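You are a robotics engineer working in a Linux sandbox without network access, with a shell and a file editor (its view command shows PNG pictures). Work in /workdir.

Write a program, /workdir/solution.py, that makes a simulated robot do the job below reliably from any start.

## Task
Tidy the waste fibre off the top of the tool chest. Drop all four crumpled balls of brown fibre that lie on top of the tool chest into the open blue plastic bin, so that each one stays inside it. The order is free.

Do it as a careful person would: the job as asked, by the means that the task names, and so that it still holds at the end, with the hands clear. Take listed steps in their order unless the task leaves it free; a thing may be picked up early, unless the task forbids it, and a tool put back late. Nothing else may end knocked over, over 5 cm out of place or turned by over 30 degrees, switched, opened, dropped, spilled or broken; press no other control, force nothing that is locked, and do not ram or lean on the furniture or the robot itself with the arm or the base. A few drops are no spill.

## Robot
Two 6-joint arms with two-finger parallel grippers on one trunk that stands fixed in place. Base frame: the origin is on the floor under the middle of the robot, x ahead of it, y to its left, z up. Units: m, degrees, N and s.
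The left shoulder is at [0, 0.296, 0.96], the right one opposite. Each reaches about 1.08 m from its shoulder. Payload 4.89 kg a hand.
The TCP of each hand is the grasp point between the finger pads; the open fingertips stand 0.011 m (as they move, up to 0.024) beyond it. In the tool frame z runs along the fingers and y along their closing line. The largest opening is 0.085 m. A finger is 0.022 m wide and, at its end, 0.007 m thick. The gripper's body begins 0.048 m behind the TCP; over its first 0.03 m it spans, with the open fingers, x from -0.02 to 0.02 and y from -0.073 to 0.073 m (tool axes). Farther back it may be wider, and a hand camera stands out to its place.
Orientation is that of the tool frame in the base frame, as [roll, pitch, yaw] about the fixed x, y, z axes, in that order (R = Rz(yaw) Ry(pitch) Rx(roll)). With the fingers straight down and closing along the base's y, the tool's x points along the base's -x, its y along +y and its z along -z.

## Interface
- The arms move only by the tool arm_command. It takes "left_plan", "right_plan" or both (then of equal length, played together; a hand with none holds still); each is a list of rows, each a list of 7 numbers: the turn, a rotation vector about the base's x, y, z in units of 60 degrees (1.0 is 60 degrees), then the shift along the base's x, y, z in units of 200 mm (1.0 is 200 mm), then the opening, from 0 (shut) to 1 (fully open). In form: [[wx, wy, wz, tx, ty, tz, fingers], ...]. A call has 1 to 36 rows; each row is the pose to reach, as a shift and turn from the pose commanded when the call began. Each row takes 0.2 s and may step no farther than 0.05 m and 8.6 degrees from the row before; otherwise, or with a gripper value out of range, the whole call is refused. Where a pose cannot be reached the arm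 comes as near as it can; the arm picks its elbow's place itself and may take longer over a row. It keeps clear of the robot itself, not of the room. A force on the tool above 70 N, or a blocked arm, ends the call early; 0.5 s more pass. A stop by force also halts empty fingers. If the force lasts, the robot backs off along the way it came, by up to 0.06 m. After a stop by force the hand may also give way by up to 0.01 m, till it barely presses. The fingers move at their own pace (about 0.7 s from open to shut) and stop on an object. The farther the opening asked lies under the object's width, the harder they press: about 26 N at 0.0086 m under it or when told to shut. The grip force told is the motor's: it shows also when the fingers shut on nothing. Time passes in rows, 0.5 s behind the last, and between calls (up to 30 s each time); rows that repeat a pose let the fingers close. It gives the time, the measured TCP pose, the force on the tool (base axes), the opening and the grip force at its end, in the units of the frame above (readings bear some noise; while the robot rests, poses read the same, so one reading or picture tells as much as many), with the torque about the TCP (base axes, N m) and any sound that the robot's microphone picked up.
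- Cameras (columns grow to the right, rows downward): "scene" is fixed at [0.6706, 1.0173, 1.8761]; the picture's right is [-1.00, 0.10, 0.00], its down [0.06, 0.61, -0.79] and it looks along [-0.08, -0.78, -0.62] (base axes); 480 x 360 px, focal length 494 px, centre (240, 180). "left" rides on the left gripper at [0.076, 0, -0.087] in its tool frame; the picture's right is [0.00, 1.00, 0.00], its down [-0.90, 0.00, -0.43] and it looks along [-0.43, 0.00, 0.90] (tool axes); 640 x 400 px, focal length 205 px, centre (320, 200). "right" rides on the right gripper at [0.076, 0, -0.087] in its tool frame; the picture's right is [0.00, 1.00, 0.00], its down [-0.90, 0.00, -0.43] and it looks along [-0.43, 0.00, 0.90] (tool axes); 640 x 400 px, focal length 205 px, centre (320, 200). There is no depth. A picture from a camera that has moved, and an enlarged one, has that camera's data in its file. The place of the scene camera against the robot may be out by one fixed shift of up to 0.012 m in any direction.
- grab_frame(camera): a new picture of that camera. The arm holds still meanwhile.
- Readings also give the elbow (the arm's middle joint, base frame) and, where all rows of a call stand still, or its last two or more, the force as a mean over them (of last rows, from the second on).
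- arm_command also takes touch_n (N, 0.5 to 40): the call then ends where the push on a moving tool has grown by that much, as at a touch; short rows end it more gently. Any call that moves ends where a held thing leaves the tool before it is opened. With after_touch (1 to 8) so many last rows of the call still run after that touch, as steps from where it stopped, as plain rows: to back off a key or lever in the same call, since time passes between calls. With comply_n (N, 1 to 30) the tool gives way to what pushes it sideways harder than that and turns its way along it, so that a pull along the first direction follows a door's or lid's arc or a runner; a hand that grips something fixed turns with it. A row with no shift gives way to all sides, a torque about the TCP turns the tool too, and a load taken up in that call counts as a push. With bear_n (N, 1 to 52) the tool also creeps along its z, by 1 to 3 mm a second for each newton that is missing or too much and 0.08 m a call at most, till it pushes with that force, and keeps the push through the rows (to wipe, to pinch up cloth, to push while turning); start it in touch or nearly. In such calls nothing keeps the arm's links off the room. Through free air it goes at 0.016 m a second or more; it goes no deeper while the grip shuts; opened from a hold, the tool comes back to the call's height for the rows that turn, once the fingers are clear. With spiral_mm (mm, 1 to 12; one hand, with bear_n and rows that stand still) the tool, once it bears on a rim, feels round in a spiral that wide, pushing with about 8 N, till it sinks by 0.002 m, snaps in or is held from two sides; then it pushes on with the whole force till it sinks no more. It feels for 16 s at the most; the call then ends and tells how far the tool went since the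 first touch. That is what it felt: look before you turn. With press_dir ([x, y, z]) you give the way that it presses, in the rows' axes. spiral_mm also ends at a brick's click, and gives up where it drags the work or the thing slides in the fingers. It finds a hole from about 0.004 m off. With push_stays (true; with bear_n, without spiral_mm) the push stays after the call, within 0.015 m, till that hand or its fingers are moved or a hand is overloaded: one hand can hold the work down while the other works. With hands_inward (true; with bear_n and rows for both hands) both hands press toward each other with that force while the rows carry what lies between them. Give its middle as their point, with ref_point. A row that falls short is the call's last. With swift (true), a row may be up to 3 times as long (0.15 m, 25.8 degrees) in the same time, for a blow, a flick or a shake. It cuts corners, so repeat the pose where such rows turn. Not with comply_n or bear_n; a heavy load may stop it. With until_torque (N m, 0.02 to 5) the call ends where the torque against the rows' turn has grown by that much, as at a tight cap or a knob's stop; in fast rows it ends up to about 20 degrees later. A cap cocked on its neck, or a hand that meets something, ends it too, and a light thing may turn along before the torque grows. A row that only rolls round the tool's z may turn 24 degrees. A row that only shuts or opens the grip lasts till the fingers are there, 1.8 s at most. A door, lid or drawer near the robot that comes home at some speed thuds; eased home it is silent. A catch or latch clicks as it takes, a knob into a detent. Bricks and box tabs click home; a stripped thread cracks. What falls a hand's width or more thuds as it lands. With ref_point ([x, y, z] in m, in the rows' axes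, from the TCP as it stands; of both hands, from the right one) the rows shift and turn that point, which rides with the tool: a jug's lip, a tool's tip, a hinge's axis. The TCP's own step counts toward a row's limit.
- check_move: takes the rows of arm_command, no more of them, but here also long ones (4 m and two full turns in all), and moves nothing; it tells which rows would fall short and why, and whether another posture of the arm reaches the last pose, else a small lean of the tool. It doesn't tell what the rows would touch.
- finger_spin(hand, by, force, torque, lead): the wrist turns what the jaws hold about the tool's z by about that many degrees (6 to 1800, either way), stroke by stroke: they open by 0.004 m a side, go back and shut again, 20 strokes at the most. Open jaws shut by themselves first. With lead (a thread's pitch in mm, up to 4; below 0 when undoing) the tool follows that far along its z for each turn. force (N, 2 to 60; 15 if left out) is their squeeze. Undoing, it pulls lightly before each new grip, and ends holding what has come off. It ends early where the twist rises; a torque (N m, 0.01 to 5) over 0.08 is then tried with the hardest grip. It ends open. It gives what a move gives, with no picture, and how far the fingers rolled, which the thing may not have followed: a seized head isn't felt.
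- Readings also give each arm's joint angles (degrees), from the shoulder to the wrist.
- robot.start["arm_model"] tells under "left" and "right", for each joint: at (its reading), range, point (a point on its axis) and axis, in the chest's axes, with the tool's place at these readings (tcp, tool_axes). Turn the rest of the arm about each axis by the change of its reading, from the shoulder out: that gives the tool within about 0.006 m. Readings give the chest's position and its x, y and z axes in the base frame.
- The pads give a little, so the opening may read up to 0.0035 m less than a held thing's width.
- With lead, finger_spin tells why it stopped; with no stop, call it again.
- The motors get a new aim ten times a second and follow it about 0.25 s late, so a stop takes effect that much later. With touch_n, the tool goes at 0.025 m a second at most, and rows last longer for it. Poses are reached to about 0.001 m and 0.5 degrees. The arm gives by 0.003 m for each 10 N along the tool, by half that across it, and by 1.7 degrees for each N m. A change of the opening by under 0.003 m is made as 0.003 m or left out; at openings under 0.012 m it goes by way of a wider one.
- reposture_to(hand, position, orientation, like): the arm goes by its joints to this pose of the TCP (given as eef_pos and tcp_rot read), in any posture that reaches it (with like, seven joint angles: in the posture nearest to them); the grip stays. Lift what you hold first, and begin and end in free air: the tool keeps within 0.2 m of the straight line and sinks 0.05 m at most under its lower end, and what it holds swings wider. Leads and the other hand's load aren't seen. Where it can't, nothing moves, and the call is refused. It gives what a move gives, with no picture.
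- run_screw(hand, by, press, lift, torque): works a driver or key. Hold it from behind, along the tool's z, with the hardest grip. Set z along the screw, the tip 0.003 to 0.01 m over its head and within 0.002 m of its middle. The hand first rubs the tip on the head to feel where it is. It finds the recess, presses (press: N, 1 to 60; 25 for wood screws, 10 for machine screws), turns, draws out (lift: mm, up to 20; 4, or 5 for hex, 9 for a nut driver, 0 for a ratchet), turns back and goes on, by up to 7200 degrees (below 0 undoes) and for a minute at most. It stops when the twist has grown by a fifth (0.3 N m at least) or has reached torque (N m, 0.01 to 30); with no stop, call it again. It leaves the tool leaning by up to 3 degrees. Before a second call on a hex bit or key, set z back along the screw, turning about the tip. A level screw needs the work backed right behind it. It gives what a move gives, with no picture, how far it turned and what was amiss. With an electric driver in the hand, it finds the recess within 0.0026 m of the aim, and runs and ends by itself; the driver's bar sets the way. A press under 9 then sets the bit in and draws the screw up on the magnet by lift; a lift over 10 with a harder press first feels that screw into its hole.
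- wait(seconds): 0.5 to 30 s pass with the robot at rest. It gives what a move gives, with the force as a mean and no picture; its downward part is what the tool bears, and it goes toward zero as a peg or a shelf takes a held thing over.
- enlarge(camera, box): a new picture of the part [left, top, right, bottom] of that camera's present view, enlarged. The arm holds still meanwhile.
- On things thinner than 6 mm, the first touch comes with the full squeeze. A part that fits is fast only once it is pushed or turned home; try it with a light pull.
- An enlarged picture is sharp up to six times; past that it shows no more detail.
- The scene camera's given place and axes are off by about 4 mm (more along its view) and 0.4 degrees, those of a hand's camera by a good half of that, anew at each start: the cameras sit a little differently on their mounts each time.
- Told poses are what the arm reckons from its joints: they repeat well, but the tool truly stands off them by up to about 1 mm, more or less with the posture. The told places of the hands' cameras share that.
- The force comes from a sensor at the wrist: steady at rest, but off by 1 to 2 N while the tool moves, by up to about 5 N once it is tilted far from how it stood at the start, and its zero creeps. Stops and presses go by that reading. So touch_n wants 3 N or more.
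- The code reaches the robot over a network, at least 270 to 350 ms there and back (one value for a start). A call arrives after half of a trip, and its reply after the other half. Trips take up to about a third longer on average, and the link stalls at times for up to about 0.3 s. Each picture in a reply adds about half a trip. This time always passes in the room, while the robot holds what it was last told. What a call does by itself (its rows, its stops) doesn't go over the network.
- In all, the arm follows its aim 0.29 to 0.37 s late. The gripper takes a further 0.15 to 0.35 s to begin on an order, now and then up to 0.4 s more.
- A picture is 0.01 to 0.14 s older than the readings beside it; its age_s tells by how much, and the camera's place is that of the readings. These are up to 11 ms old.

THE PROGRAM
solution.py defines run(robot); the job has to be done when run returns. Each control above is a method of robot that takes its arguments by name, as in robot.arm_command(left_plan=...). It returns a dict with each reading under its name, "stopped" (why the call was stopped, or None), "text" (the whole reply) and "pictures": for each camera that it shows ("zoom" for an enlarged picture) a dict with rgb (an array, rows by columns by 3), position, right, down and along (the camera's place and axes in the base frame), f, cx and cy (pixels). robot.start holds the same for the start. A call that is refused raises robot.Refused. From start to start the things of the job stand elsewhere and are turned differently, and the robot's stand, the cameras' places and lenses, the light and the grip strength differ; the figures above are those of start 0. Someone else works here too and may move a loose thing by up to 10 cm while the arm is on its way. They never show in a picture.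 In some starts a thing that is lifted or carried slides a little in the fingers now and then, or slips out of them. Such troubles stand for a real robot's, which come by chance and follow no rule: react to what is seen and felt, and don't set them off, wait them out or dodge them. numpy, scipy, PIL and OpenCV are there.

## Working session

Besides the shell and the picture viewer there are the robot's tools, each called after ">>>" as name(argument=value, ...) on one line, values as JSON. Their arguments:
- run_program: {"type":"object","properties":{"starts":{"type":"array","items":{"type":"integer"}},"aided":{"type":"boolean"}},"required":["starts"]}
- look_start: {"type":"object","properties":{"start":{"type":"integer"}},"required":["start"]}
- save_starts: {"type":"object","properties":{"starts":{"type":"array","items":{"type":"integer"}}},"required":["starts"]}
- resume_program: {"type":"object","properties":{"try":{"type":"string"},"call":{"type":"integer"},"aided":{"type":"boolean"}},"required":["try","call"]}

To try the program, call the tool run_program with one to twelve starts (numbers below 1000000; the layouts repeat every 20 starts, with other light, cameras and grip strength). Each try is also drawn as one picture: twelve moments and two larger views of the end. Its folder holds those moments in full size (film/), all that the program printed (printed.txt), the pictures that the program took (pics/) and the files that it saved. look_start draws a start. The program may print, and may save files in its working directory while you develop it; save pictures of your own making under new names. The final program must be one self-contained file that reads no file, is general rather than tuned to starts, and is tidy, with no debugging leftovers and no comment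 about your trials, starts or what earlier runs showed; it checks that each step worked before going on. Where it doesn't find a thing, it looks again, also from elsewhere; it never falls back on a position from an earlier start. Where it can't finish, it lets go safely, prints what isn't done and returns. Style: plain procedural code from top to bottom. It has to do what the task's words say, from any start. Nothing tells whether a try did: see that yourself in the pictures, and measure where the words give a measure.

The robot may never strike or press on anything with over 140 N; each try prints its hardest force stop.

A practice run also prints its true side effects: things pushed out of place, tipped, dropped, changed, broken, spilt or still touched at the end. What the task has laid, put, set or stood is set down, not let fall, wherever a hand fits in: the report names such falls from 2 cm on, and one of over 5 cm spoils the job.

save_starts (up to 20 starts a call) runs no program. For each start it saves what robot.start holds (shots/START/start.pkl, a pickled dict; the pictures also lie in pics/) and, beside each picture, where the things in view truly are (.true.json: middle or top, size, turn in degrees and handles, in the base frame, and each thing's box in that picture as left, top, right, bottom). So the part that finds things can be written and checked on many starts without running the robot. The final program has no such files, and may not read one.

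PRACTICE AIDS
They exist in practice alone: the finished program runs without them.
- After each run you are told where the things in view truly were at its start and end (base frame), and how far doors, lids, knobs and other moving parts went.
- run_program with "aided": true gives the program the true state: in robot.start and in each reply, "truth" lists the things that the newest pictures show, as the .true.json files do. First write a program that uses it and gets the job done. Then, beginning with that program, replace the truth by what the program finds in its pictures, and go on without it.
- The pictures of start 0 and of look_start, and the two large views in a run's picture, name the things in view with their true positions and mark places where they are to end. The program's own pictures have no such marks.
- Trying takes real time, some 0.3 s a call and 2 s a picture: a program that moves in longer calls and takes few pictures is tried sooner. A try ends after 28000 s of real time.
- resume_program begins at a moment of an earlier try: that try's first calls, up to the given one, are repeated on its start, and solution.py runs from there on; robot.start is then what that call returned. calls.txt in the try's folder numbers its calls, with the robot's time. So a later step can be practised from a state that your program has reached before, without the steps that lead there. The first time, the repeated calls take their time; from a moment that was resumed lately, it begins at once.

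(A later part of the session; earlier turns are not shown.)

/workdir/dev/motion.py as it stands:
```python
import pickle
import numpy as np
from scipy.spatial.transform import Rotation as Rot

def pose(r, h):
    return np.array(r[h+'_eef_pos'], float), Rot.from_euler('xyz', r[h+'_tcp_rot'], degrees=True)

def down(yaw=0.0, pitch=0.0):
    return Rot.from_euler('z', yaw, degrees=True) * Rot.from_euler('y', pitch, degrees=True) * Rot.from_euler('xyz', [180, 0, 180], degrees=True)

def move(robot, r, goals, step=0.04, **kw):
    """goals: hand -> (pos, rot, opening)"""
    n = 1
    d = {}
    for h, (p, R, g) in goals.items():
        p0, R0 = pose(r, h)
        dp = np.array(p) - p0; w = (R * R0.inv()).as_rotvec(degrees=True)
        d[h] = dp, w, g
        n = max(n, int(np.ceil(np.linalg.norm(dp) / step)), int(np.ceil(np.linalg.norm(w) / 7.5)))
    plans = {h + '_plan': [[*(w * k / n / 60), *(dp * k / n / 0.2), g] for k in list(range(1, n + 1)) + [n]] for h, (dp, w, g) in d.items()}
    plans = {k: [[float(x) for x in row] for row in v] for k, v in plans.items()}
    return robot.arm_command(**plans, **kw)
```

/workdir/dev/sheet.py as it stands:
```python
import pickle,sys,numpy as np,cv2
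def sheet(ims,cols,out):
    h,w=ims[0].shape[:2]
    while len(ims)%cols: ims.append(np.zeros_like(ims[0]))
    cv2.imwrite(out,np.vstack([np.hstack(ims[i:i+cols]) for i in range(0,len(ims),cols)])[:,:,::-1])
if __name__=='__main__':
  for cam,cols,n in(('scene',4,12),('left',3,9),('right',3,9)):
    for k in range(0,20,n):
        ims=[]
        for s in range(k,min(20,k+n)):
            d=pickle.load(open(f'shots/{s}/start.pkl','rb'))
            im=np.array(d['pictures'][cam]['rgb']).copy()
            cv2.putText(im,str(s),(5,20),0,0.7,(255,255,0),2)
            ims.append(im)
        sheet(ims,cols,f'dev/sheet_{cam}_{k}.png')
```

View /workdir/dev/a.png

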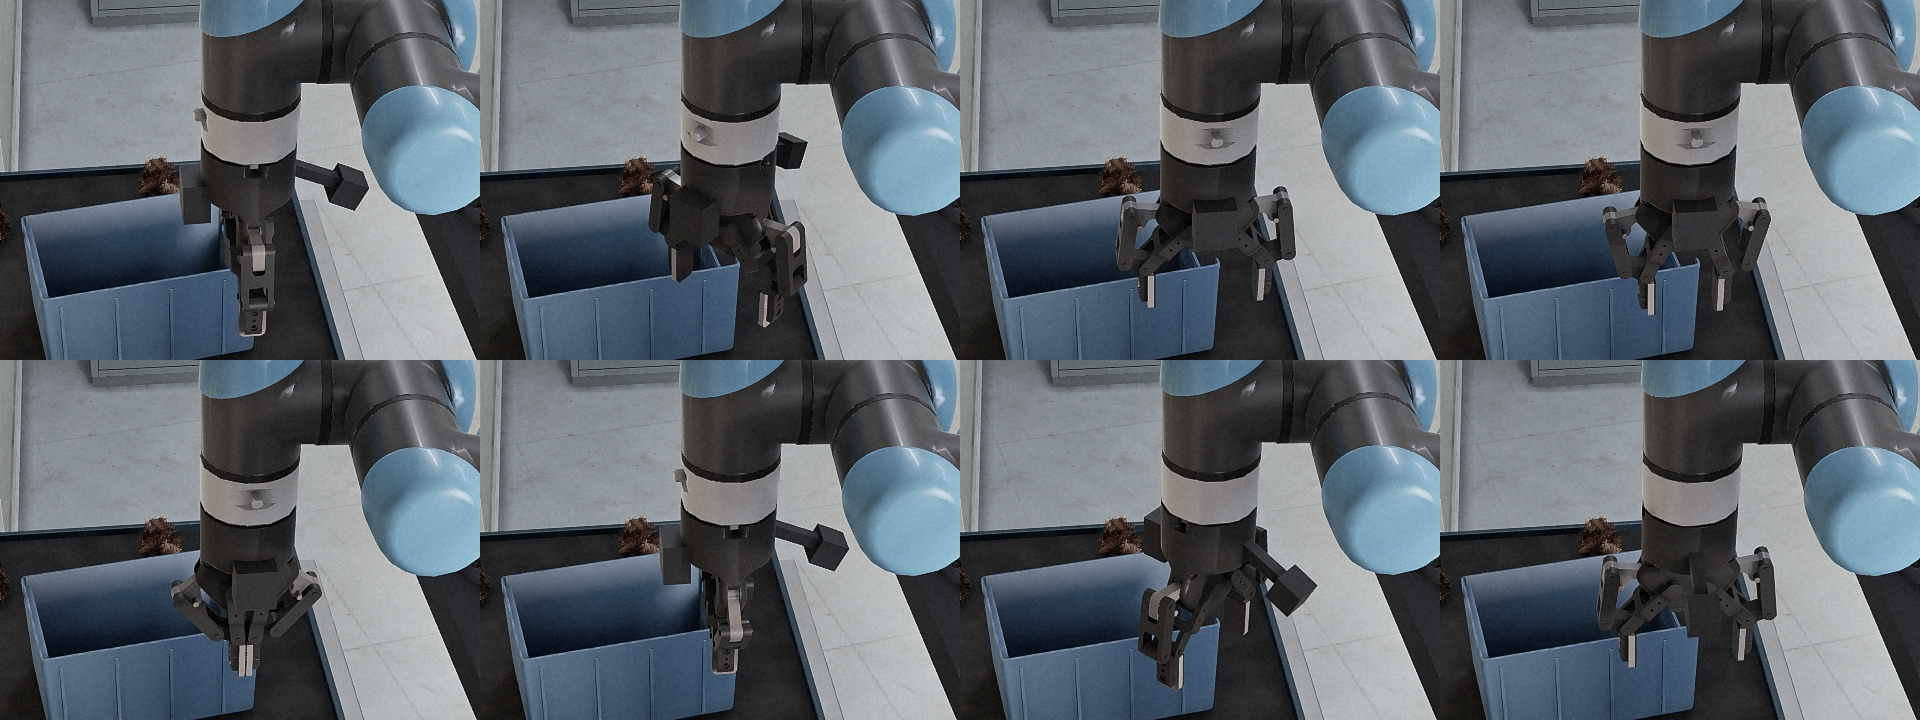

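View /workdir/dev/b.png

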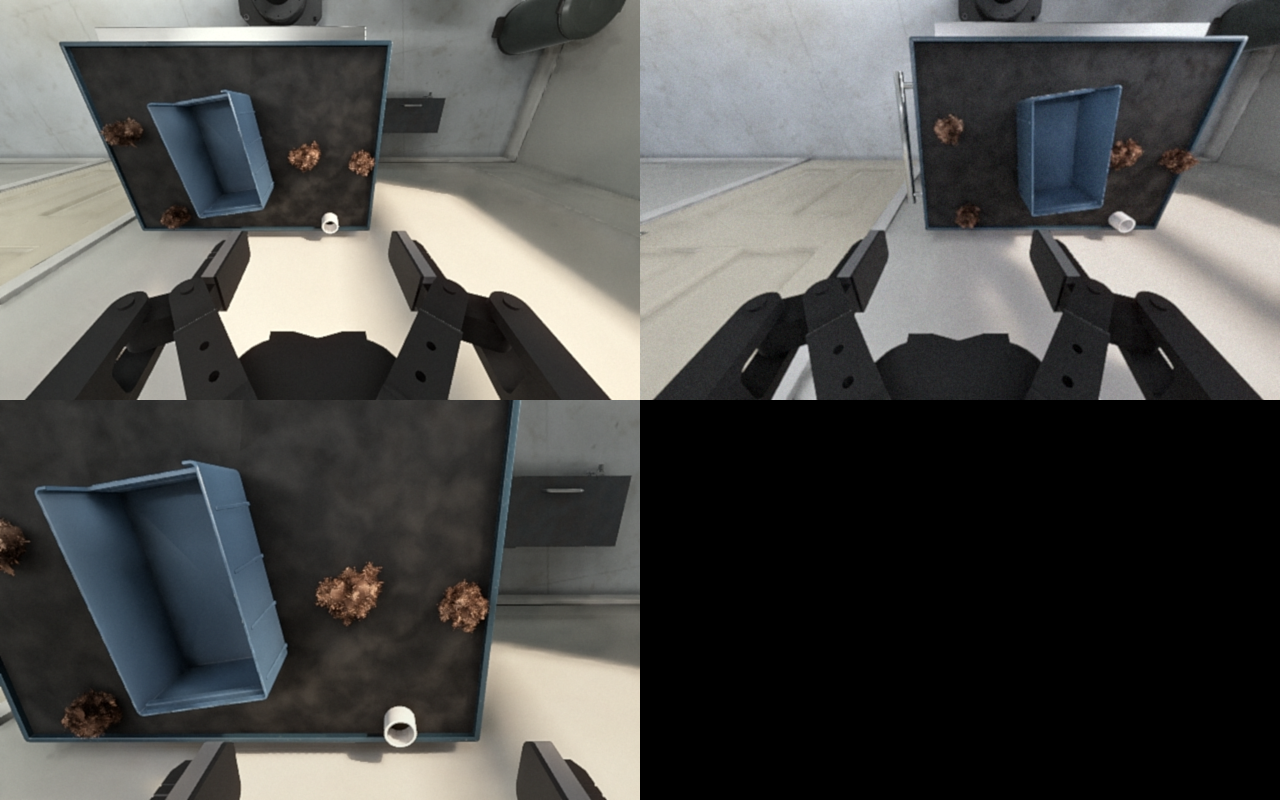

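```bash
cd /workdir; cat dev/motion.py > solution.py; cat >> solution.py <<'E'

def run(robot):
    log = []
    def keep(tag, r):
        log.append((tag, r)); print(tag, list(r.get('pictures', {})), r.get('stopped'))
        return r
    r = keep('start', robot.start)
    cam = robot.start['pictures']['scene']
    def zoom(tag, p, half):
        d = np.array(p) - cam['position']
        u = cam['cx'] + cam['f'] * d @ cam['right'] / (d @ cam['along']); v = cam['cy'] + cam['f'] * d @ cam['down'] / (d @ cam['along'])
        u = np.clip(u, half, 480 - half); v = np.clip(v, half * .75, 360 - half * .75)
        return keep(tag, robot.enlarge(camera='scene', box=[int(u - half), int(v - half * .75), int(u + half), int(v + half * .75)]))
    zoom('bin', [0.63, 0, 1.02], 64)
    zoom('lip', [0.83, 0.3, 0.97], 48)
    zoom('lip2', [0.6, 0.33, 0.97], 48)
    r = keep('park', move(robot, r, {'right': ([0.40, -0.40, 1.35], down(), 1.0)}))
    P = np.array([0.58, 0.33, 1.22])
    view = P + [0, -0.05, 0.06] - cam['position']; view /= np.linalg.norm(view)
    z = np.array([0, 0, -1.0]); z -= view * (z @ view); z /= np.linalg.norm(z)
    y = -view; x = np.cross(y, z)
    R0 = Rot.from_matrix(np.column_stack([x, y, z]))
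    for yaw, g in ((0, 1.0), (-90, 1.0), (-90, 0.8), (-90, 0.5)):
        R = R0 * Rot.from_euler('z', yaw, degrees=True)
        r = move(robot, r, {'left': (P, R, g)})
        r = robot.wait(seconds=1)
        print(r['text'])
        zoom(f'z_yaw{yaw}_{g}', P - 0.08 * z, 88)
        log.append((f'r_yaw{yaw}_{g}', r))
    pickle.dump(log, open('log.pkl', 'wb'))
E
```

```text
(no output)
```

>>> run_program(starts=[0], aided=true)

```text
start 0: the program ran to its end; ended at 22 s after 16 calls; force stops 0; side effects: none; picture: runs/003_start0/film.png
truly, at the start (base frame, m): matted fibre clump middle [0.588, -0.246, 0.987], turned -18.0 degrees; parts bin middle [0.63, -0.002, 1.022], turned -82.0 degrees; matted fibre clump middle [0.814, -0.19, 0.985], turned -106.0 degrees; matted fibre clump middle [0.649, 0.175, 0.982], turned 104.0 degrees; matted fibre clump middle [0.659, 0.313, 0.985], turned 178.0 degrees
truly, at the end (base frame, m): matted fibre clump middle [0.588, -0.246, 0.987], turned -18.0 degrees; parts bin middle [0.63, -0.002, 1.022], turned -82.0 degrees; matted fibre clump middle [0.814, -0.19, 0.985], turned -106.0 degrees; matted fibre clump middle [0.649, 0.175, 0.982], turned 104.0 degrees; matted fibre clump middle [0.659, 0.313, 0.985], turned 178.0 degrees; pipe offcut middle [0.836, 0.24, 0.98], turned 90.0 degrees
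, 1.37]
chest position: [-0.0001, -0.0, 0.9598]
chest axes: [[1.0, 0.0, 0.0], [0.0, 1.0, 0.0], [0.0, 0.0, 1.0]]
z_yaw0_1.0 ['zoom'] None
t: 14.2
left_eef_pos: [0.5804, 0.3301, 1.2194]
left_tcp_rot: [-180.0, 39.0, -97.0]
left_force: [-0.1, 0.0, 0.9]
left_mean force: [0.12, 0.04, 1.01]
left_moment: [-0.07, -0.02, 0.0]
left_grip_width: 0.0853
left_gripper_force: 0.0
left_joint angles: [11.7, 6.7, 0.0, 78.5, 81.5, 128.8, 96.0]
left_elbow: [0.1068, 0.403, 1.382]
right_eef_pos: [0.3998, -0.3995, 1.3499]
right_tcp_rot: [180.0, 0.0, -180.0]
right_force: [0.2, 0.4, 0.3]
right_mean force: [-0.13, 0.18, 0.14]
right_moment: [-0.04, 0.02, 0.01]
right_grip_width: 0.0853
right_gripper_force: 0.1
right_joint angles: [-19.7, -15.1, 0.0, 70.7, 55.6, 90.0, -19.7]
right_elbow: [-0.0422, -0.3759, 1.37]
chest position: [-0.0001, -0.0, 0.9598]
chest axes: [[1.0, 0.0, 0.0], [0.0, 1.0, 0.0], [0.0, 0.0, 1.0]]
z_yaw-90_1.0 ['zoom'] None
t: 17.9
left_eef_pos: [0.5803, 0.3303, 1.2209]
left_tcp_rot: [-180.0, 38.5, -97.0]
left_force: [-0.3, 0.2, 1.3]
left_mean force: [-0.31, 0.29, 1.05]
left_moment: [-0.11, -0.04, -0.02]
left_grip_width: 0.0683
left_gripper_force: 0.0
left_joint angles: [11.5, 6.7, 0.0, 78.3, 81.4, 128.3, 95.8]
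left_elbow: [0.1068, 0.403, 1.382]
right_eef_pos: [0.3998, -0.3995, 1.3499]
right_tcp_rot: [180.0, 0.0, -180.0]
right_force: [0.1, 0.5, 0.3]
right_mean force: [-0.15, 0.13, 0.14]
right_moment: [-0.07, 0.01, 0.01]
right_grip_width: 0.0853
right_gripper_force: 0.0
right_joint angles: [-19.7, -15.1, 0.0, 70.7, 55.6, 90.0, -19.7]
right_elbow: [-0.0422, -0.3759, 1.37]
chest position: [-0.0001, -0.0, 0.9598]
chest axes: [[1.0, 0.0, 0.0], [0.0, 1.0, 0.0], [0.0, 0.0, 1.0]]
z_yaw-90_0.8 ['zoom'] None
t: 21.5
left_eef_pos: [0.5791, 0.3302, 1.2198]
left_tcp_rot: [180.0, 39.0, -97.0]
left_force: [0.0, 0.8, 1.3]
left_mean force: [0.1, 0.86, 1.19]
left_moment: [-0.17, 0.0, 0.02]
left_grip_width: 0.0424
left_gripper_force: 0.1
left_joint angles: [11.7, 6.6, 0.0, 78.6, 81.4, 128.8, 96.1]
left_elbow: [0.1059, 0.4028, 1.3818]
right_eef_pos: [0.3998, -0.3995, 1.3499]
right_tcp_rot: [180.0, 0.0, -180.0]
right_force: [0.1, 0.0, -0.1]
right_mean force: [-0.15, 0.13, 0.11]
right_moment: [-0.01, 0.01, 0.01]
right_grip_width: 0.0853
right_gripper_force: 0.0
right_joint angles: [-19.7, -15.1, 0.0, 70.7, 55.6, 90.0, -19.7]
right_elbow: [-0.0422, -0.3759, 1.37]
chest position: [-0.0001, -0.0, 0.9598]
chest axes: [[1.0, 0.0, 0.0], [0.0, 1.0, 0.0], [0.0, 0.0, 1.0]]
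z_yaw-90_0.5 ['zoom'] None
```

```bash
cd /workdir; cat > dev/v2.py <<'E'
import pickle,numpy as np,cv2,sys
sys.path.insert(0,'dev')
from sheet import sheet
from motion import pose
log=dict(pickle.load(open('runs/003_start0/log.pkl','rb')))
def proj(c,P):
    d=np.array(P)-c['position']; return np.stack([c['cx']+c['f']*(d@c['right'])/(d@c['along']),c['cy']+c['f']*(d@c['down'])/(d@c['along'])],-1)
ims=[]
for t in log:
    if t.startswith('z_'):
        c=log[t]['pictures']['zoom']; p,R=pose(log['r'+t[1:]],'left')
        im=(255*(np.array(c['rgb'])/255.)**0.55).astype(np.uint8)
        im=cv2.resize(im,None,fx=2,fy=2,interpolation=cv2.INTER_CUBIC)
        ax=0 if 'yaw0' in t else 1
        for a in np.arange(-0.1,0.101,0.02):
            for z in np.arange(-0.2,0.021,0.02):
                q=np.zeros(3); q[ax]=a; q[2]=z
                u=proj(c,p+R.apply(q))*2
                cv2.circle(im,tuple(np.round(u).astype(int)),2,(255,0,0) if abs(a)<1e-6 or abs(z)<1e-6 or abs(z+.1)<1e-6 else (255,255,0),-1)
        ims.append(im)
sheet(ims,2,'dev/a.png')
ims=[cv2.resize(np.array(log[t]['pictures']['zoom']['rgb']),None,fx=1.3,fy=1.3) for t in('bin','lip','lip2')]
sheet(ims,3,'dev/b.png')
E
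python3 dev/v2.py
```

```text
(no output)
```

View /workdir/dev/a.png

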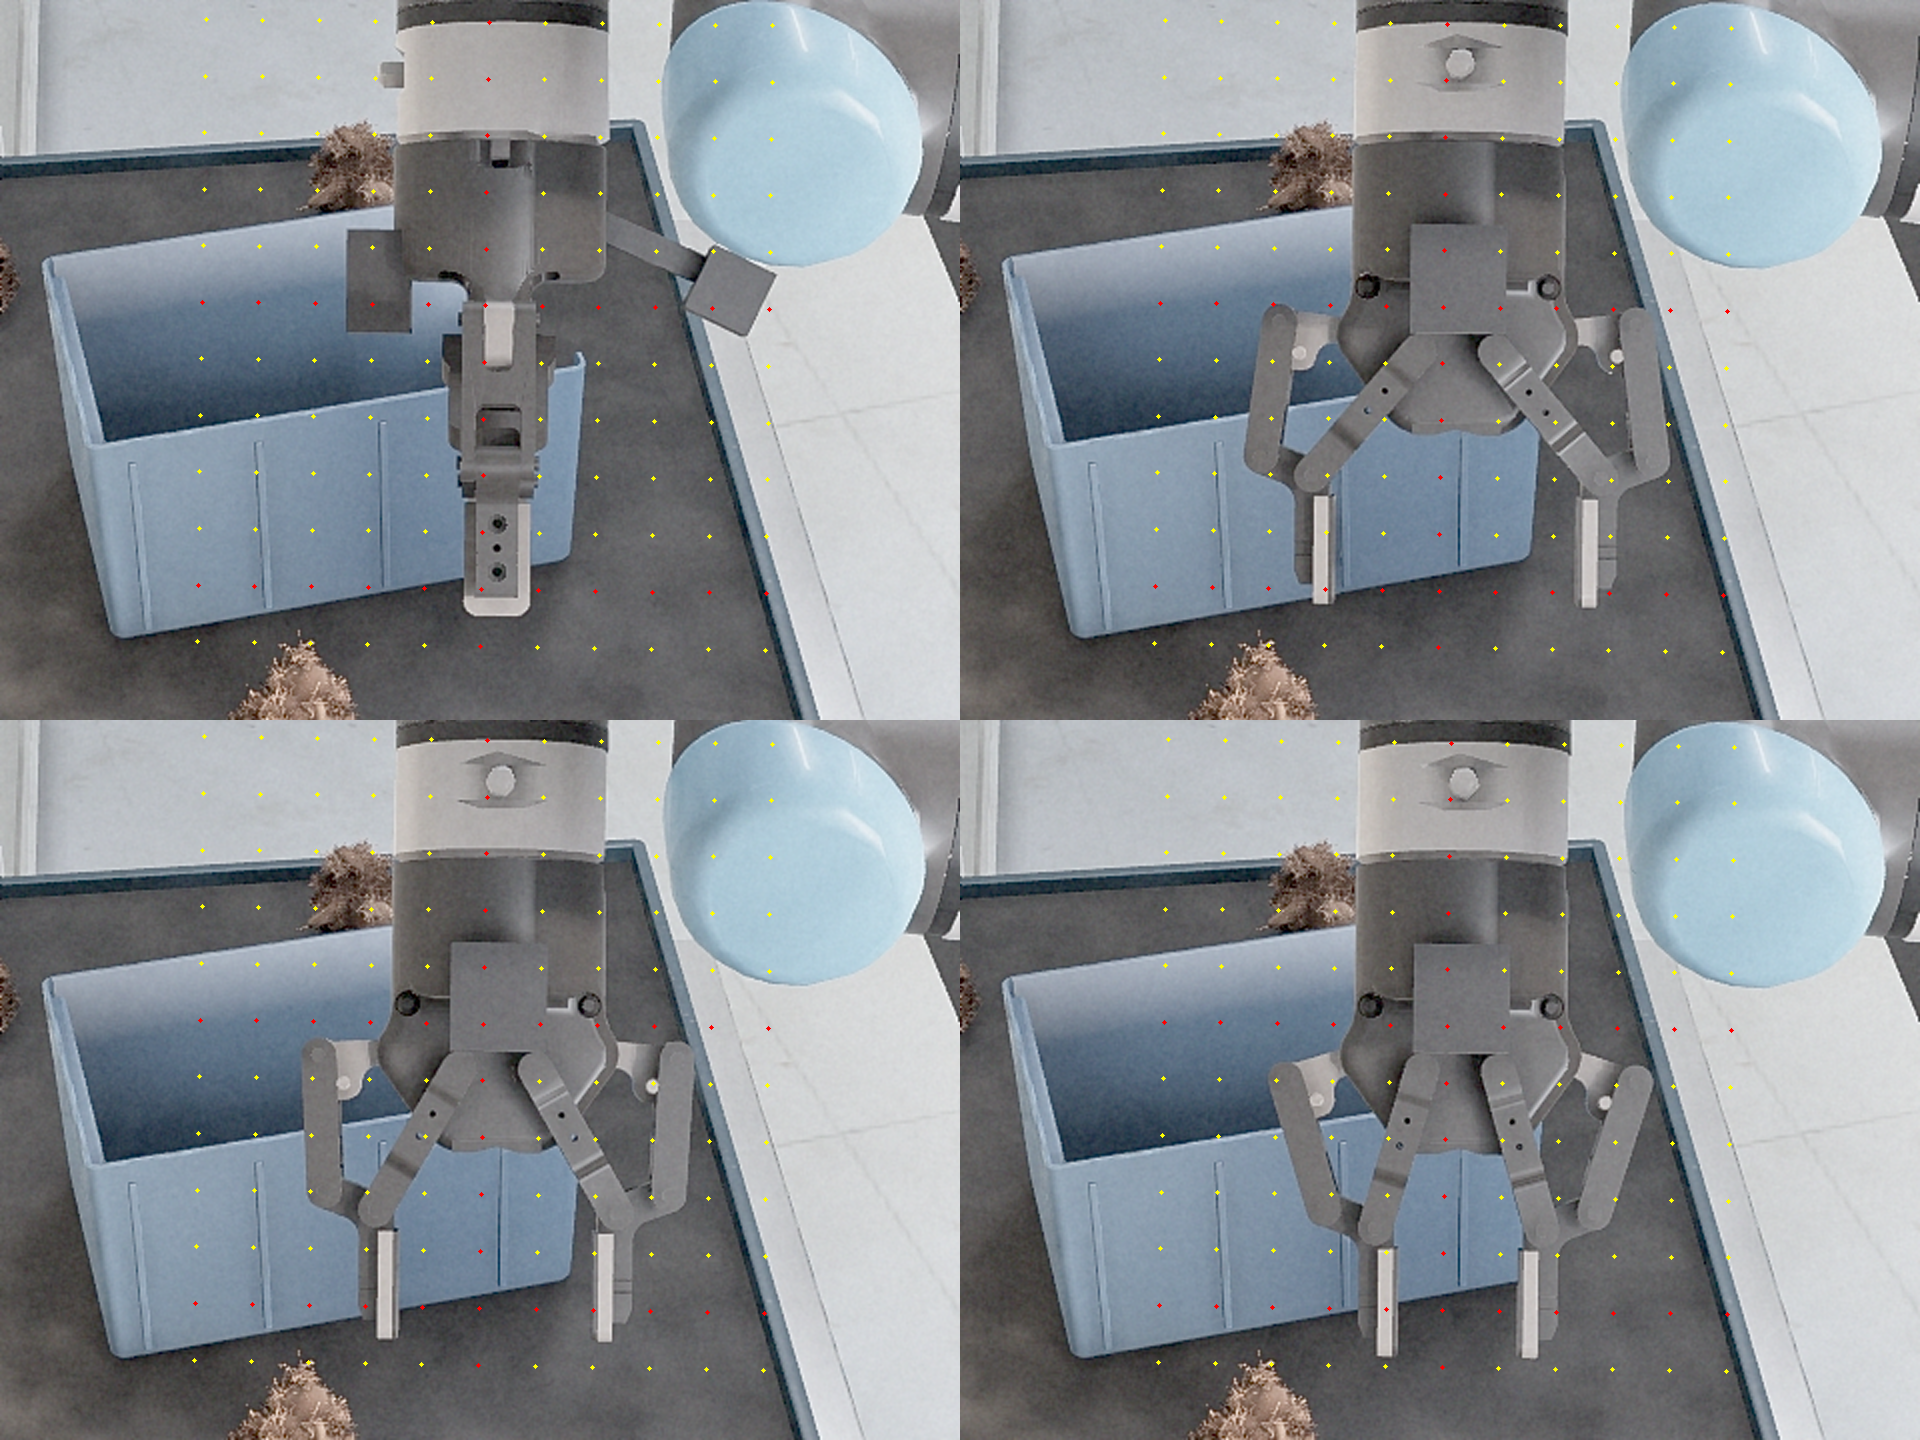

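View /workdir/dev/b.png

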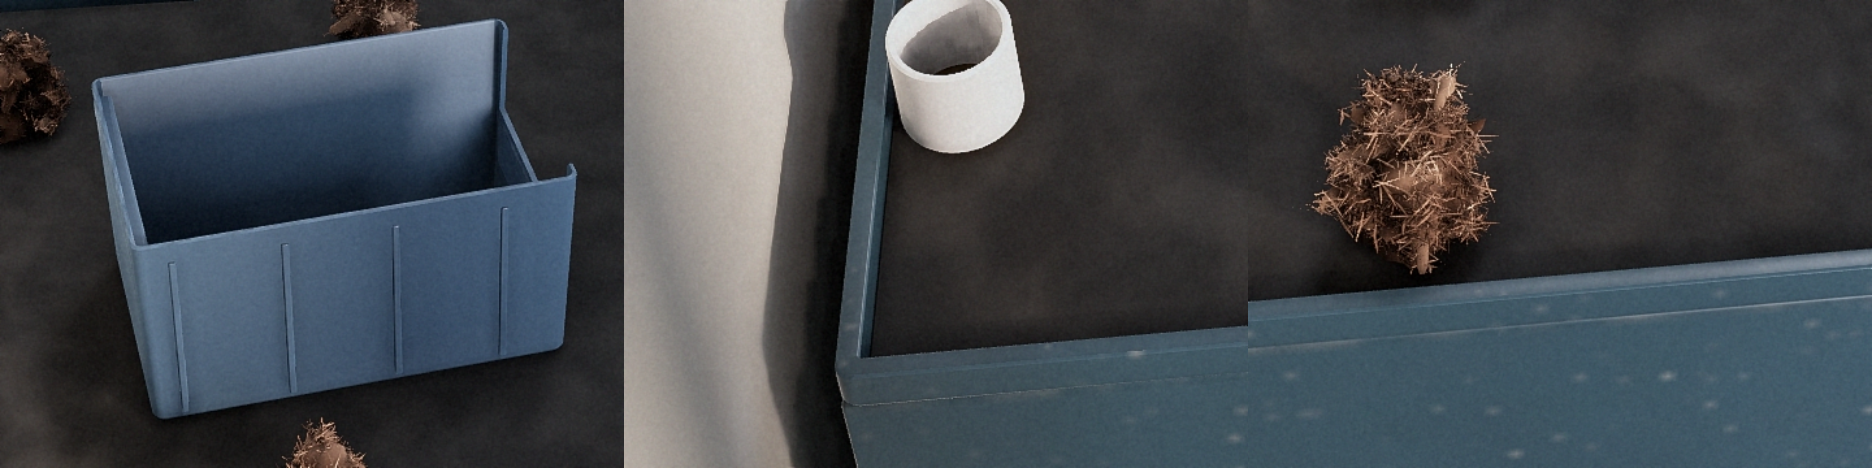

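```bash
cd /workdir; cat dev/motion.py > solution.py; cat >> solution.py <<'E'

def run(robot):
    r = move(robot, robot.start, {'left': ([0.58, 0.24, 1.40], down(0, -12), 1.0), 'right': ([0.58, -0.19, 1.40], down(0, -12), 1.0)})
    pics, truth = {}, {}
    for c in ('left', 'right', 'scene'):
        g = robot.grab_frame(camera=c)
        pics[c] = g['pictures'][c]
        for t in g['truth']:
            truth[t['name'], tuple(t['centre'])] = t
    pickle.dump(dict(start=robot.start, state=r, pics=pics, truth=list(truth.values())), open('log.pkl', 'wb'))
E
```

```text
(no output)
```

>>> run_program(starts=[0,1,2,3,4,5,6,7,8,9,10,11], aided=true)

```text
start 0: the program ran to its end; ended at 4 s after 4 calls; force stops 0; side effects: none; picture: runs/004_start0/film.png
truly, at the start (base frame, m): matted fibre clump middle [0.588, -0.246, 0.987], turned -18.0 degrees; parts bin middle [0.63, -0.002, 1.022], turned -82.0 degrees; matted fibre clump middle [0.814, -0.19, 0.985], turned -106.0 degrees; matted fibre clump middle [0.649, 0.175, 0.982], turned 104.0 degrees; matted fibre clump middle [0.659, 0.313, 0.985], turned 178.0 degrees
truly, at the end (base frame, m): matted fibre clump middle [0.588, -0.246, 0.987], turned -18.0 degrees; parts bin middle [0.63, -0.002, 1.022], turned -82.0 degrees; matted fibre clump middle [0.814, -0.19, 0.985], turned -106.0 degrees; matted fibre clump middle [0.649, 0.175, 0.982], turned 104.0 degrees; matted fibre clump middle [0.659, 0.313, 0.985], turned 178.0 degrees

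start 1: the program ran to its end; ended at 4 s after 4 calls; force stops 0; side effects: none; picture: runs/004_start1/film.png
truly, at the start (base frame, m): matted fibre clump middle [0.807, -0.241, 0.987], turned 97.0 degrees; parts bin middle [0.814, 0.006, 1.022], turned -92.0 degrees; matted fibre clump middle [0.873, -0.113, 0.985], turned 0.0 degrees; matted fibre clump middle [0.669, 0.145, 0.982], turned 38.0 degrees; matted fibre clump middle [0.625, 0.252, 0.985], turned 78.0 degrees
truly, at the end (base frame, m): matted fibre clump middle [0.807, -0.241, 0.987], turned 97.0 degrees; parts bin middle [0.814, 0.006, 1.022], turned -92.0 degrees; matted fibre clump middle [0.873, -0.113, 0.985], turned 0.0 degrees; matted fibre clump middle [0.669, 0.145, 0.982], turned 38.0 degrees; matted fibre clump middle [0.625, 0.252, 0.985], turned 78.0 degrees

start 2: the program ran to its end; ended at 4 s after 4 calls; force stops 0; side effects: none; picture: runs/004_start2/film.png
truly, at the start (base frame, m): matted fibre clump middle [0.53, -0.224, 0.987], turned 143.0 degrees; parts bin middle [0.759, 0.019, 1.022], turned -160.0 degrees; matted fibre clump middle [0.707, -0.194, 0.985], turned -67.0 degrees; matted fibre clump middle [0.53, 0.244, 0.982], turned -17.0 degrees; matted fibre clump middle [0.62, 0.23, 0.985], turned -21.0 degrees
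truly, at the end (base frame, m): matted fibre clump middle [0.53, -0.224, 0.987], turned 143.0 degrees; parts bin middle [0.759, 0.019, 1.022], turned -160.0 degrees; matted fibre clump middle [0.707, -0.194, 0.985], turned -67.0 degrees; matted fibre clump middle [0.53, 0.244, 0.982], turned -17.0 degrees; matted fibre clump middle [0.62, 0.23, 0.985], turned -21.0 degrees

start 3: the program ran to its end; ended at 4 s after 4 calls; force stops 0; side effects: none; picture: runs/004_start3/film.png
truly, at the start (base frame, m): matted fibre clump middle [0.641, -0.111, 0.987], turned -90.0 degrees; parts bin middle [0.644, 0.058, 1.022], turned -83.0 degrees; matted fibre clump middle [0.596, -0.229, 0.985], turned -124.0 degrees; matted fibre clump middle [0.502, 0.251, 0.982], turned 19.0 degrees; matted fibre clump middle [0.612, 0.248, 0.985], turned -147.0 degrees
truly, at the end (base frame, m): matted fibre clump middle [0.641, -0.111, 0.987], turned -90.0 degrees; parts bin middle [0.644, 0.058, 1.022], turned -83.0 degrees; matted fibre clump middle [0.596, -0.229, 0.985], turned -124.0 degrees; matted fibre clump middle [0.502, 0.251, 0.982], turned 19.0 degrees; matted fibre clump middle [0.612, 0.248, 0.985], turned -147.0 degrees

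start 4: the program ran to its end; ended at 4 s after 4 calls; force stops 0; side effects: none; picture: runs/004_start4/film.png
truly, at the start (base frame, m): matted fibre clump middle [0.564, -0.049, 0.987], turned -144.0 degrees; parts bin middle [0.765, -0.046, 1.022], turned 0.0 degrees; matted fibre clump middle [0.634, -0.318, 0.985], turned 173.0 degrees; matted fibre clump middle [0.505, 0.182, 0.982], turned 96.0 degrees; matted fibre clump middle [0.668, 0.195, 0.985], turned -67.0 degrees
truly, at the end (base frame, m): matted fibre clump middle [0.564, -0.049, 0.987], turned -144.0 degrees; parts bin middle [0.765, -0.046, 1.022], turned 0.0 degrees; matted fibre clump middle [0.634, -0.318, 0.985], turned 173.0 degrees; matted fibre clump middle [0.505, 0.182, 0.982], turned 96.0 degrees; matted fibre clump middle [0.668, 0.195, 0.985], turned -67.0 degrees

start 5: the program ran to its end; ended at 4 s after 4 calls; force stops 0; side effects: none; picture: runs/004_start5/film.png
truly, at the start (base frame, m): matted fibre clump middle [0.641, -0.23, 0.987], turned -101.0 degrees; parts bin middle [0.678, 0.026, 1.022], turned -70.0 degrees; matted fibre clump middle [0.794, -0.16, 0.985], turned -73.0 degrees; matted fibre clump middle [0.855, 0.307, 0.982], turned 152.0 degrees; matted fibre clump middle [0.553, 0.217, 0.985], turned 11.0 degrees
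truly, at the end (base frame, m): matted fibre clump middle [0.641, -0.23, 0.987], turned -101.0 degrees; parts bin middle [0.678, 0.026, 1.022], turned -70.0 degrees; matted fibre clump middle [0.794, -0.16, 0.985], turned -73.0 degrees; matted fibre clump middle [0.855, 0.307, 0.982], turned 152.0 degrees; matted fibre clump middle [0.553, 0.217, 0.985], turned 11.0 degrees

start 6: the program ran to its end; ended at 4 s after 4 calls; force stops 0; side effects: none; picture: runs/004_start6/film.png
truly, at the start (base frame, m): matted fibre clump middle [0.521, -0.155, 0.987], turned -45.0 degrees; parts bin middle [0.611, 0.017, 1.022], turned 111.0 degrees; matted fibre clump middle [0.572, -0.233, 0.985], turned -84.0 degrees; matted fibre clump middle [0.642, 0.195, 0.982], turned -106.0 degrees; matted fibre clump middle [0.492, 0.233, 0.985], turned 167.0 degrees
truly, at the end (base frame, m): matted fibre clump middle [0.521, -0.155, 0.987], turned -45.0 degrees; parts bin middle [0.611, 0.017, 1.022], turned 111.0 degrees; matted fibre clump middle [0.572, -0.233, 0.985], turned -84.0 degrees; matted fibre clump middle [0.642, 0.195, 0.982], turned -106.0 degrees; matted fibre clump middle [0.492, 0.233, 0.985], turned 167.0 degrees

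start 7: the program ran to its end; ended at 4 s after 4 calls; force stops 0; side effects: none; picture: runs/004_start7/film.png
truly, at the start (base frame, m): matted fibre clump middle [0.512, -0.185, 0.987], turned -4.0 degrees; parts bin middle [0.663, 0.007, 1.022], turned -157.0 degrees; matted fibre clump middle [0.637, -0.21, 0.985], turned 41.0 degrees; matted fibre clump middle [0.492, 0.231, 0.982], turned -86.0 degrees; matted fibre clump middle [0.622, 0.22, 0.985], turned 39.0 degrees
truly, at the end (base frame, m): matted fibre clump middle [0.512, -0.185, 0.987], turned -4.0 degrees; parts bin middle [0.663, 0.007, 1.022], turned -157.0 degrees; matted fibre clump middle [0.637, -0.21, 0.985], turned 41.0 degrees; matted fibre clump middle [0.492, 0.231, 0.982], turned -86.0 degrees; matted fibre clump middle [0.622, 0.22, 0.985], turned 39.0 degrees; pipe offcut middle [0.706, 0.24, 0.98], turned 90.0 degrees

start 8: the program ran to its end; ended at 4 s after 4 calls; force stops 0; side effects: none; picture: runs/004_start8/film.png
truly, at the start (base frame, m): matted fibre clump middle [0.499, -0.123, 0.987], turned -122.0 degrees; parts bin middle [0.738, 0.076, 1.022], turned 92.0 degrees; matted fibre clump middle [0.872, -0.111, 0.985], turned -65.0 degrees; matted fibre clump middle [0.665, 0.321, 0.982], turned 28.0 degrees; matted fibre clump middle [0.505, 0.372, 0.985], turned 2.0 degrees
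truly, at the end (base frame, m): matted fibre clump middle [0.499, -0.123, 0.987], turned -122.0 degrees; parts bin middle [0.738, 0.076, 1.022], turned 92.0 degrees; matted fibre clump middle [0.872, -0.111, 0.985], turned -65.0 degrees; matted fibre clump middle [0.665, 0.321, 0.982], turned 28.0 degrees; matted fibre clump middle [0.505, 0.372, 0.985], turned 2.0 degrees

start 9: the program ran to its end; ended at 4 s after 4 calls; force stops 0; side effects: none; picture: runs/004_start9/film.png
truly, at the start (base frame, m): matted fibre clump middle [0.542, -0.13, 0.987], turned 74.0 degrees; parts bin middle [0.551, 0.072, 1.022], turned -116.0 degrees; matted fibre clump middle [0.631, -0.253, 0.985], turned 68.0 degrees; matted fibre clump middle [0.54, 0.257, 0.982], turned -88.0 degrees; matted fibre clump middle [0.763, 0.169, 0.985], turned -82.0 degrees
truly, at the end (base frame, m): matted fibre clump middle [0.542, -0.13, 0.987], turned 74.0 degrees; parts bin middle [0.551, 0.072, 1.022], turned -116.0 degrees; matted fibre clump middle [0.631, -0.253, 0.985], turned 68.0 degrees; matted fibre clump middle [0.54, 0.257, 0.982], turned -88.0 degrees; matted fibre clump middle [0.763, 0.169, 0.985], turned -82.0 degrees

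start 10: the program ran to its end; ended at 4 s after 4 calls; force stops 0; side effects: none; picture: runs/004_start10/film.png
truly, at the start (base frame, m): matted fibre clump middle [0.579, -0.07, 0.987], turned -164.0 degrees; parts bin middle [0.743, 0.021, 1.022], turned 172.0 degrees; matted fibre clump middle [0.829, -0.227, 0.985], turned -114.0 degrees; matted fibre clump middle [0.585, 0.239, 0.982], turned 153.0 degrees; matted fibre clump middle [0.559, 0.055, 0.985], turned -7.0 degrees
truly, at the end (base frame, m): matted fibre clump middle [0.579, -0.07, 0.987], turned -164.0 degrees; parts bin middle [0.743, 0.021, 1.022], turned 172.0 degrees; matted fibre clump middle [0.829, -0.227, 0.985], turned -114.0 degrees; matted fibre clump middle [0.585, 0.239, 0.982], turned 153.0 degrees; matted fibre clump middle [0.559, 0.055, 0.985], turned -7.0 degrees

start 11: the program ran to its end; ended at 4 s after 4 calls; force stops 0; side effects: none; picture: runs/004_start11/film.png
truly, at the start (base frame, m): matted fibre clump middle [0.707, -0.063, 0.987], turned -83.0 degrees; parts bin middle [0.662, 0.07, 1.022], turned 92.0 degrees; matted fibre clump middle [0.917, -0.072, 0.985], turned 146.0 degrees; matted fibre clump middle [0.641, 0.331, 0.982], turned -71.0 degrees; matted fibre clump middle [0.84, 0.229, 0.985], turned -40.0 degrees
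truly, at the end (base frame, m): matted fibre clump middle [0.707, -0.063, 0.987], turned -83.0 degrees; parts bin middle [0.662, 0.07, 1.022], turned 92.0 degrees; matted fibre clump middle [0.917, -0.072, 0.985], turned 146.0 degrees; matted fibre clump middle [0.641, 0.331, 0.982], turned -71.0 degrees; matted fibre clump middle [0.84, 0.229, 0.985], turned -40.0 degrees
```

>>> run_program(starts=[12,13,14,15,16,17,18,19,21,24,29,31], aided=true)

```text
start 12: the program ran to its end; ended at 4 s after 4 calls; force stops 0; side effects: none; picture: runs/005_start12/film.png
truly, at the start (base frame, m): matted fibre clump middle [0.535, -0.164, 0.987], turned 62.0 degrees; parts bin middle [0.675, 0.153, 1.022], turned -156.0 degrees; matted fibre clump middle [0.599, -0.078, 0.985], turned 92.0 degrees; matted fibre clump middle [0.617, 0.352, 0.982], turned -78.0 degrees; matted fibre clump middle [0.866, 0.215, 0.985], turned -164.0 degrees
truly, at the end (base frame, m): matted fibre clump middle [0.535, -0.164, 0.987], turned 62.0 degrees; parts bin middle [0.675, 0.153, 1.022], turned -156.0 degrees; matted fibre clump middle [0.599, -0.078, 0.985], turned 92.0 degrees; matted fibre clump middle [0.617, 0.352, 0.982], turned -78.0 degrees; matted fibre clump middle [0.866, 0.215, 0.985], turned -164.0 degrees

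start 13: the program ran to its end; ended at 4 s after 4 calls; force stops 0; side effects: none; picture: runs/005_start13/film.png
truly, at the start (base frame, m): matted fibre clump middle [0.538, -0.269, 0.987], turned -119.0 degrees; parts bin middle [0.705, -0.034, 1.022], turned 109.0 degrees; matted fibre clump middle [0.822, -0.285, 0.985], turned -35.0 degrees; matted fibre clump middle [0.702, 0.199, 0.982], turned 39.0 degrees; matted fibre clump middle [0.881, 0.135, 0.985], turned 32.0 degrees
truly, at the end (base frame, m): matted fibre clump middle [0.538, -0.269, 0.987], turned -119.0 degrees; parts bin middle [0.705, -0.034, 1.022], turned 109.0 degrees; matted fibre clump middle [0.822, -0.285, 0.985], turned -35.0 degrees; matted fibre clump middle [0.702, 0.199, 0.982], turned 39.0 degrees; matted fibre clump middle [0.881, 0.135, 0.985], turned 32.0 degrees

start 14: the program ran to its end; ended at 4 s after 4 calls; force stops 0; side effects: none; picture: runs/005_start14/film.png
truly, at the start (base frame, m): matted fibre clump middle [0.572, -0.28, 0.987], turned -155.0 degrees; parts bin middle [0.59, 0.027, 1.022], turned -11.0 degrees; matted fibre clump middle [0.754, -0.146, 0.985], turned 24.0 degrees; matted fibre clump middle [0.493, 0.271, 0.982], turned 114.0 degrees; matted fibre clump middle [0.62, 0.275, 0.985], turned -68.0 degrees
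truly, at the end (base frame, m): matted fibre clump middle [0.572, -0.28, 0.987], turned -155.0 degrees; parts bin middle [0.59, 0.027, 1.022], turned -11.0 degrees; matted fibre clump middle [0.754, -0.146, 0.985], turned 24.0 degrees; matted fibre clump middle [0.493, 0.271, 0.982], turned 114.0 degrees; matted fibre clump middle [0.62, 0.275, 0.985], turned -68.0 degrees

start 15: the program ran to its end; ended at 4 s after 4 calls; force stops 0; side effects: none; picture: runs/005_start15/film.png
truly, at the start (base frame, m): matted fibre clump middle [0.499, -0.045, 0.987], turned 96.0 degrees; parts bin middle [0.739, -0.036, 1.022], turned 105.0 degrees; matted fibre clump middle [0.849, -0.192, 0.985], turned -26.0 degrees; matted fibre clump middle [0.549, 0.271, 0.982], turned -161.0 degrees; matted fibre clump middle [0.663, 0.21, 0.985], turned -62.0 degrees
truly, at the end (base frame, m): matted fibre clump middle [0.499, -0.045, 0.987], turned 96.0 degrees; parts bin middle [0.739, -0.036, 1.022], turned 105.0 degrees; matted fibre clump middle [0.849, -0.192, 0.985], turned -26.0 degrees; matted fibre clump middle [0.549, 0.271, 0.982], turned -161.0 degrees; matted fibre clump middle [0.663, 0.21, 0.985], turned -62.0 degrees

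start 16: the program ran to its end; ended at 4 s after 4 calls; force stops 0; side effects: none; picture: runs/005_start16/film.png
truly, at the start (base frame, m): matted fibre clump middle [0.72, -0.186, 0.987], turned -82.0 degrees; parts bin middle [0.584, 0.018, 1.022], turned -68.0 degrees; matted fibre clump middle [0.626, -0.168, 0.985], turned -115.0 degrees; matted fibre clump middle [0.512, 0.23, 0.982], turned -138.0 degrees; matted fibre clump middle [0.603, 0.245, 0.985], turned -166.0 degrees
truly, at the end (base frame, m): matted fibre clump middle [0.72, -0.186, 0.987], turned -82.0 degrees; parts bin middle [0.584, 0.018, 1.022], turned -68.0 degrees; matted fibre clump middle [0.626, -0.168, 0.985], turned -115.0 degrees; matted fibre clump middle [0.512, 0.23, 0.982], turned -138.0 degrees; matted fibre clump middle [0.603, 0.245, 0.985], turned -166.0 degrees

start 17: the program ran to its end; ended at 4 s after 4 calls; force stops 0; side effects: none; picture: runs/005_start17/film.png
truly, at the start (base frame, m): matted fibre clump middle [0.845, -0.208, 0.987], turned -17.0 degrees; parts bin middle [0.628, 0.174, 1.022], turned -70.0 degrees; matted fibre clump middle [0.581, -0.274, 0.985], turned 57.0 degrees; matted fibre clump middle [0.498, -0.005, 0.982], turned 60.0 degrees; matted fibre clump middle [0.827, 0.32, 0.985], turned 159.0 degrees
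truly, at the end (base frame, m): matted fibre clump middle [0.845, -0.208, 0.987], turned -17.0 degrees; parts bin middle [0.628, 0.174, 1.022], turned -70.0 degrees; matted fibre clump middle [0.581, -0.274, 0.985], turned 57.0 degrees; matted fibre clump middle [0.498, -0.005, 0.982], turned 60.0 degrees; matted fibre clump middle [0.827, 0.32, 0.985], turned 159.0 degrees

start 18: the program ran to its end; ended at 4 s after 4 calls; force stops 0; side effects: none; picture: runs/005_start18/film.png
truly, at the start (base frame, m): matted fibre clump middle [0.53, -0.212, 0.987], turned -118.0 degrees; parts bin middle [0.589, -0.088, 1.022], turned -92.0 degrees; matted fibre clump middle [0.789, -0.218, 0.985], turned -128.0 degrees; matted fibre clump middle [0.636, 0.108, 0.982], turned -41.0 degrees; matted fibre clump middle [0.53, 0.043, 0.985], turned 7.0 degrees
truly, at the end (base frame, m): matted fibre clump middle [0.53, -0.212, 0.987], turned -118.0 degrees; parts bin middle [0.589, -0.088, 1.022], turned -92.0 degrees; matted fibre clump middle [0.789, -0.218, 0.985], turned -128.0 degrees; matted fibre clump middle [0.636, 0.108, 0.982], turned -41.0 degrees; matted fibre clump middle [0.53, 0.043, 0.985], turned 7.0 degrees

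start 19: the program ran to its end; ended at 4 s after 4 calls; force stops 0; side effects: none; picture: runs/005_start19/film.png
truly, at the start (base frame, m): matted fibre clump middle [0.562, -0.164, 0.987], turned 28.0 degrees; parts bin middle [0.765, 0.053, 1.022], turned -179.0 degrees; matted fibre clump middle [0.699, -0.259, 0.985], turned -121.0 degrees; matted fibre clump middle [0.596, 0.207, 0.982], turned -70.0 degrees; matted fibre clump middle [0.615, 0.292, 0.985], turned -29.0 degrees
truly, at the end (base frame, m): matted fibre clump middle [0.562, -0.164, 0.987], turned 28.0 degrees; parts bin middle [0.765, 0.053, 1.022], turned -179.0 degrees; matted fibre clump middle [0.699, -0.259, 0.985], turned -121.0 degrees; matted fibre clump middle [0.596, 0.207, 0.982], turned -70.0 degrees; matted fibre clump middle [0.615, 0.292, 0.985], turned -29.0 degrees

start 21: the program ran to its end; ended at 4 s after 4 calls; force stops 0; side effects: none; picture: runs/005_start21/film.png
truly, at the start (base frame, m): matted fibre clump middle [0.807, -0.241, 0.987], turned 97.0 degrees; parts bin middle [0.814, 0.006, 1.022], turned -92.0 degrees; matted fibre clump middle [0.873, -0.113, 0.985], turned 0.0 degrees; matted fibre clump middle [0.669, 0.145, 0.982], turned 38.0 degrees; matted fibre clump middle [0.625, 0.252, 0.985], turned 78.0 degrees
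truly, at the end (base frame, m): matted fibre clump middle [0.807, -0.241, 0.987], turned 97.0 degrees; parts bin middle [0.814, 0.006, 1.022], turned -92.0 degrees; matted fibre clump middle [0.873, -0.113, 0.985], turned 0.0 degrees; matted fibre clump middle [0.669, 0.145, 0.982], turned 38.0 degrees; matted fibre clump middle [0.625, 0.252, 0.985], turned 78.0 degrees

start 24: the program ran to its end; ended at 4 s after 4 calls; force stops 0; side effects: none; picture: runs/005_start24/film.png
truly, at the start (base frame, m): matted fibre clump middle [0.564, -0.049, 0.987], turned -144.0 degrees; parts bin middle [0.765, -0.046, 1.022], turned 0.0 degrees; matted fibre clump middle [0.634, -0.318, 0.985], turned 173.0 degrees; matted fibre clump middle [0.505, 0.182, 0.982], turned 96.0 degrees; matted fibre clump middle [0.668, 0.194, 0.985], turned -67.0 degrees
truly, at the end (base frame, m): matted fibre clump middle [0.564, -0.049, 0.987], turned -144.0 degrees; parts bin middle [0.765, -0.046, 1.022], turned 0.0 degrees; matted fibre clump middle [0.634, -0.318, 0.985], turned 173.0 degrees; matted fibre clump middle [0.505, 0.182, 0.982], turned 96.0 degrees; matted fibre clump middle [0.668, 0.194, 0.985], turned -67.0 degrees

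start 29: the program ran to its end; ended at 4 s after 4 calls; force stops 0; side effects: none; picture: runs/005_start29/film.png
truly, at the start (base frame, m): matted fibre clump middle [0.542, -0.13, 0.987], turned 74.0 degrees; parts bin middle [0.551, 0.072, 1.022], turned -116.0 degrees; matted fibre clump middle [0.631, -0.253, 0.985], turned 68.0 degrees; matted fibre clump middle [0.539, 0.257, 0.982], turned -88.0 degrees; matted fibre clump middle [0.763, 0.17, 0.985], turned -82.0 degrees
truly, at the end (base frame, m): matted fibre clump middle [0.542, -0.13, 0.987], turned 74.0 degrees; parts bin middle [0.551, 0.072, 1.022], turned -116.0 degrees; matted fibre clump middle [0.631, -0.253, 0.985], turned 68.0 degrees; matted fibre clump middle [0.539, 0.257, 0.982], turned -88.0 degrees; matted fibre clump middle [0.763, 0.17, 0.985], turned -82.0 degrees

start 31: the program ran to its end; ended at 4 s after 4 calls; force stops 0; side effects: none; picture: runs/005_start31/film.png
truly, at the start (base frame, m): matted fibre clump middle [0.707, -0.063, 0.987], turned -83.0 degrees; parts bin middle [0.662, 0.07, 1.022], turned 92.0 degrees; matted fibre clump middle [0.917, -0.072, 0.985], turned 146.0 degrees; matted fibre clump middle [0.641, 0.331, 0.982], turned -71.0 degrees; matted fibre clump middle [0.84, 0.229, 0.985], turned -40.0 degrees
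truly, at the end (base frame, m): matted fibre clump middle [0.707, -0.063, 0.987], turned -83.0 degrees; parts bin middle [0.662, 0.07, 1.022], turned 92.0 degrees; matted fibre clump middle [0.917, -0.072, 0.985], turned 146.0 degrees; matted fibre clump middle [0.641, 0.331, 0.982], turned -71.0 degrees; matted fibre clump middle [0.84, 0.229, 0.985], turned -40.0 degrees
```

```bash
cd /workdir; cat > dev/v3.py <<'E'
import pickle,numpy as np,cv2,sys,glob,re
sys.path.insert(0,'dev')
from sheet import sheet
fs=sorted(glob.glob('runs/00[45]_start*/log.pkl'),key=lambda f:int(re.findall(r'start(\d+)',f)[0]))
for cam in('left','right'):
    ims=[]
    for f in fs:
        im=np.array(pickle.load(open(f,'rb'))['pics'][cam]['rgb'])
        im=im[:280,30:430].copy() if cam=='left' else im[:280,230:630].copy()
        cv2.putText(im,re.findall(r'start(\d+)',f)[0],(5,20),0,0.7,(255,0,0),2); ims.append(im)
    sheet(ims,5,f'dev/{cam}.png')
E
python3 dev/v3.py
```

```text
(no output)
```

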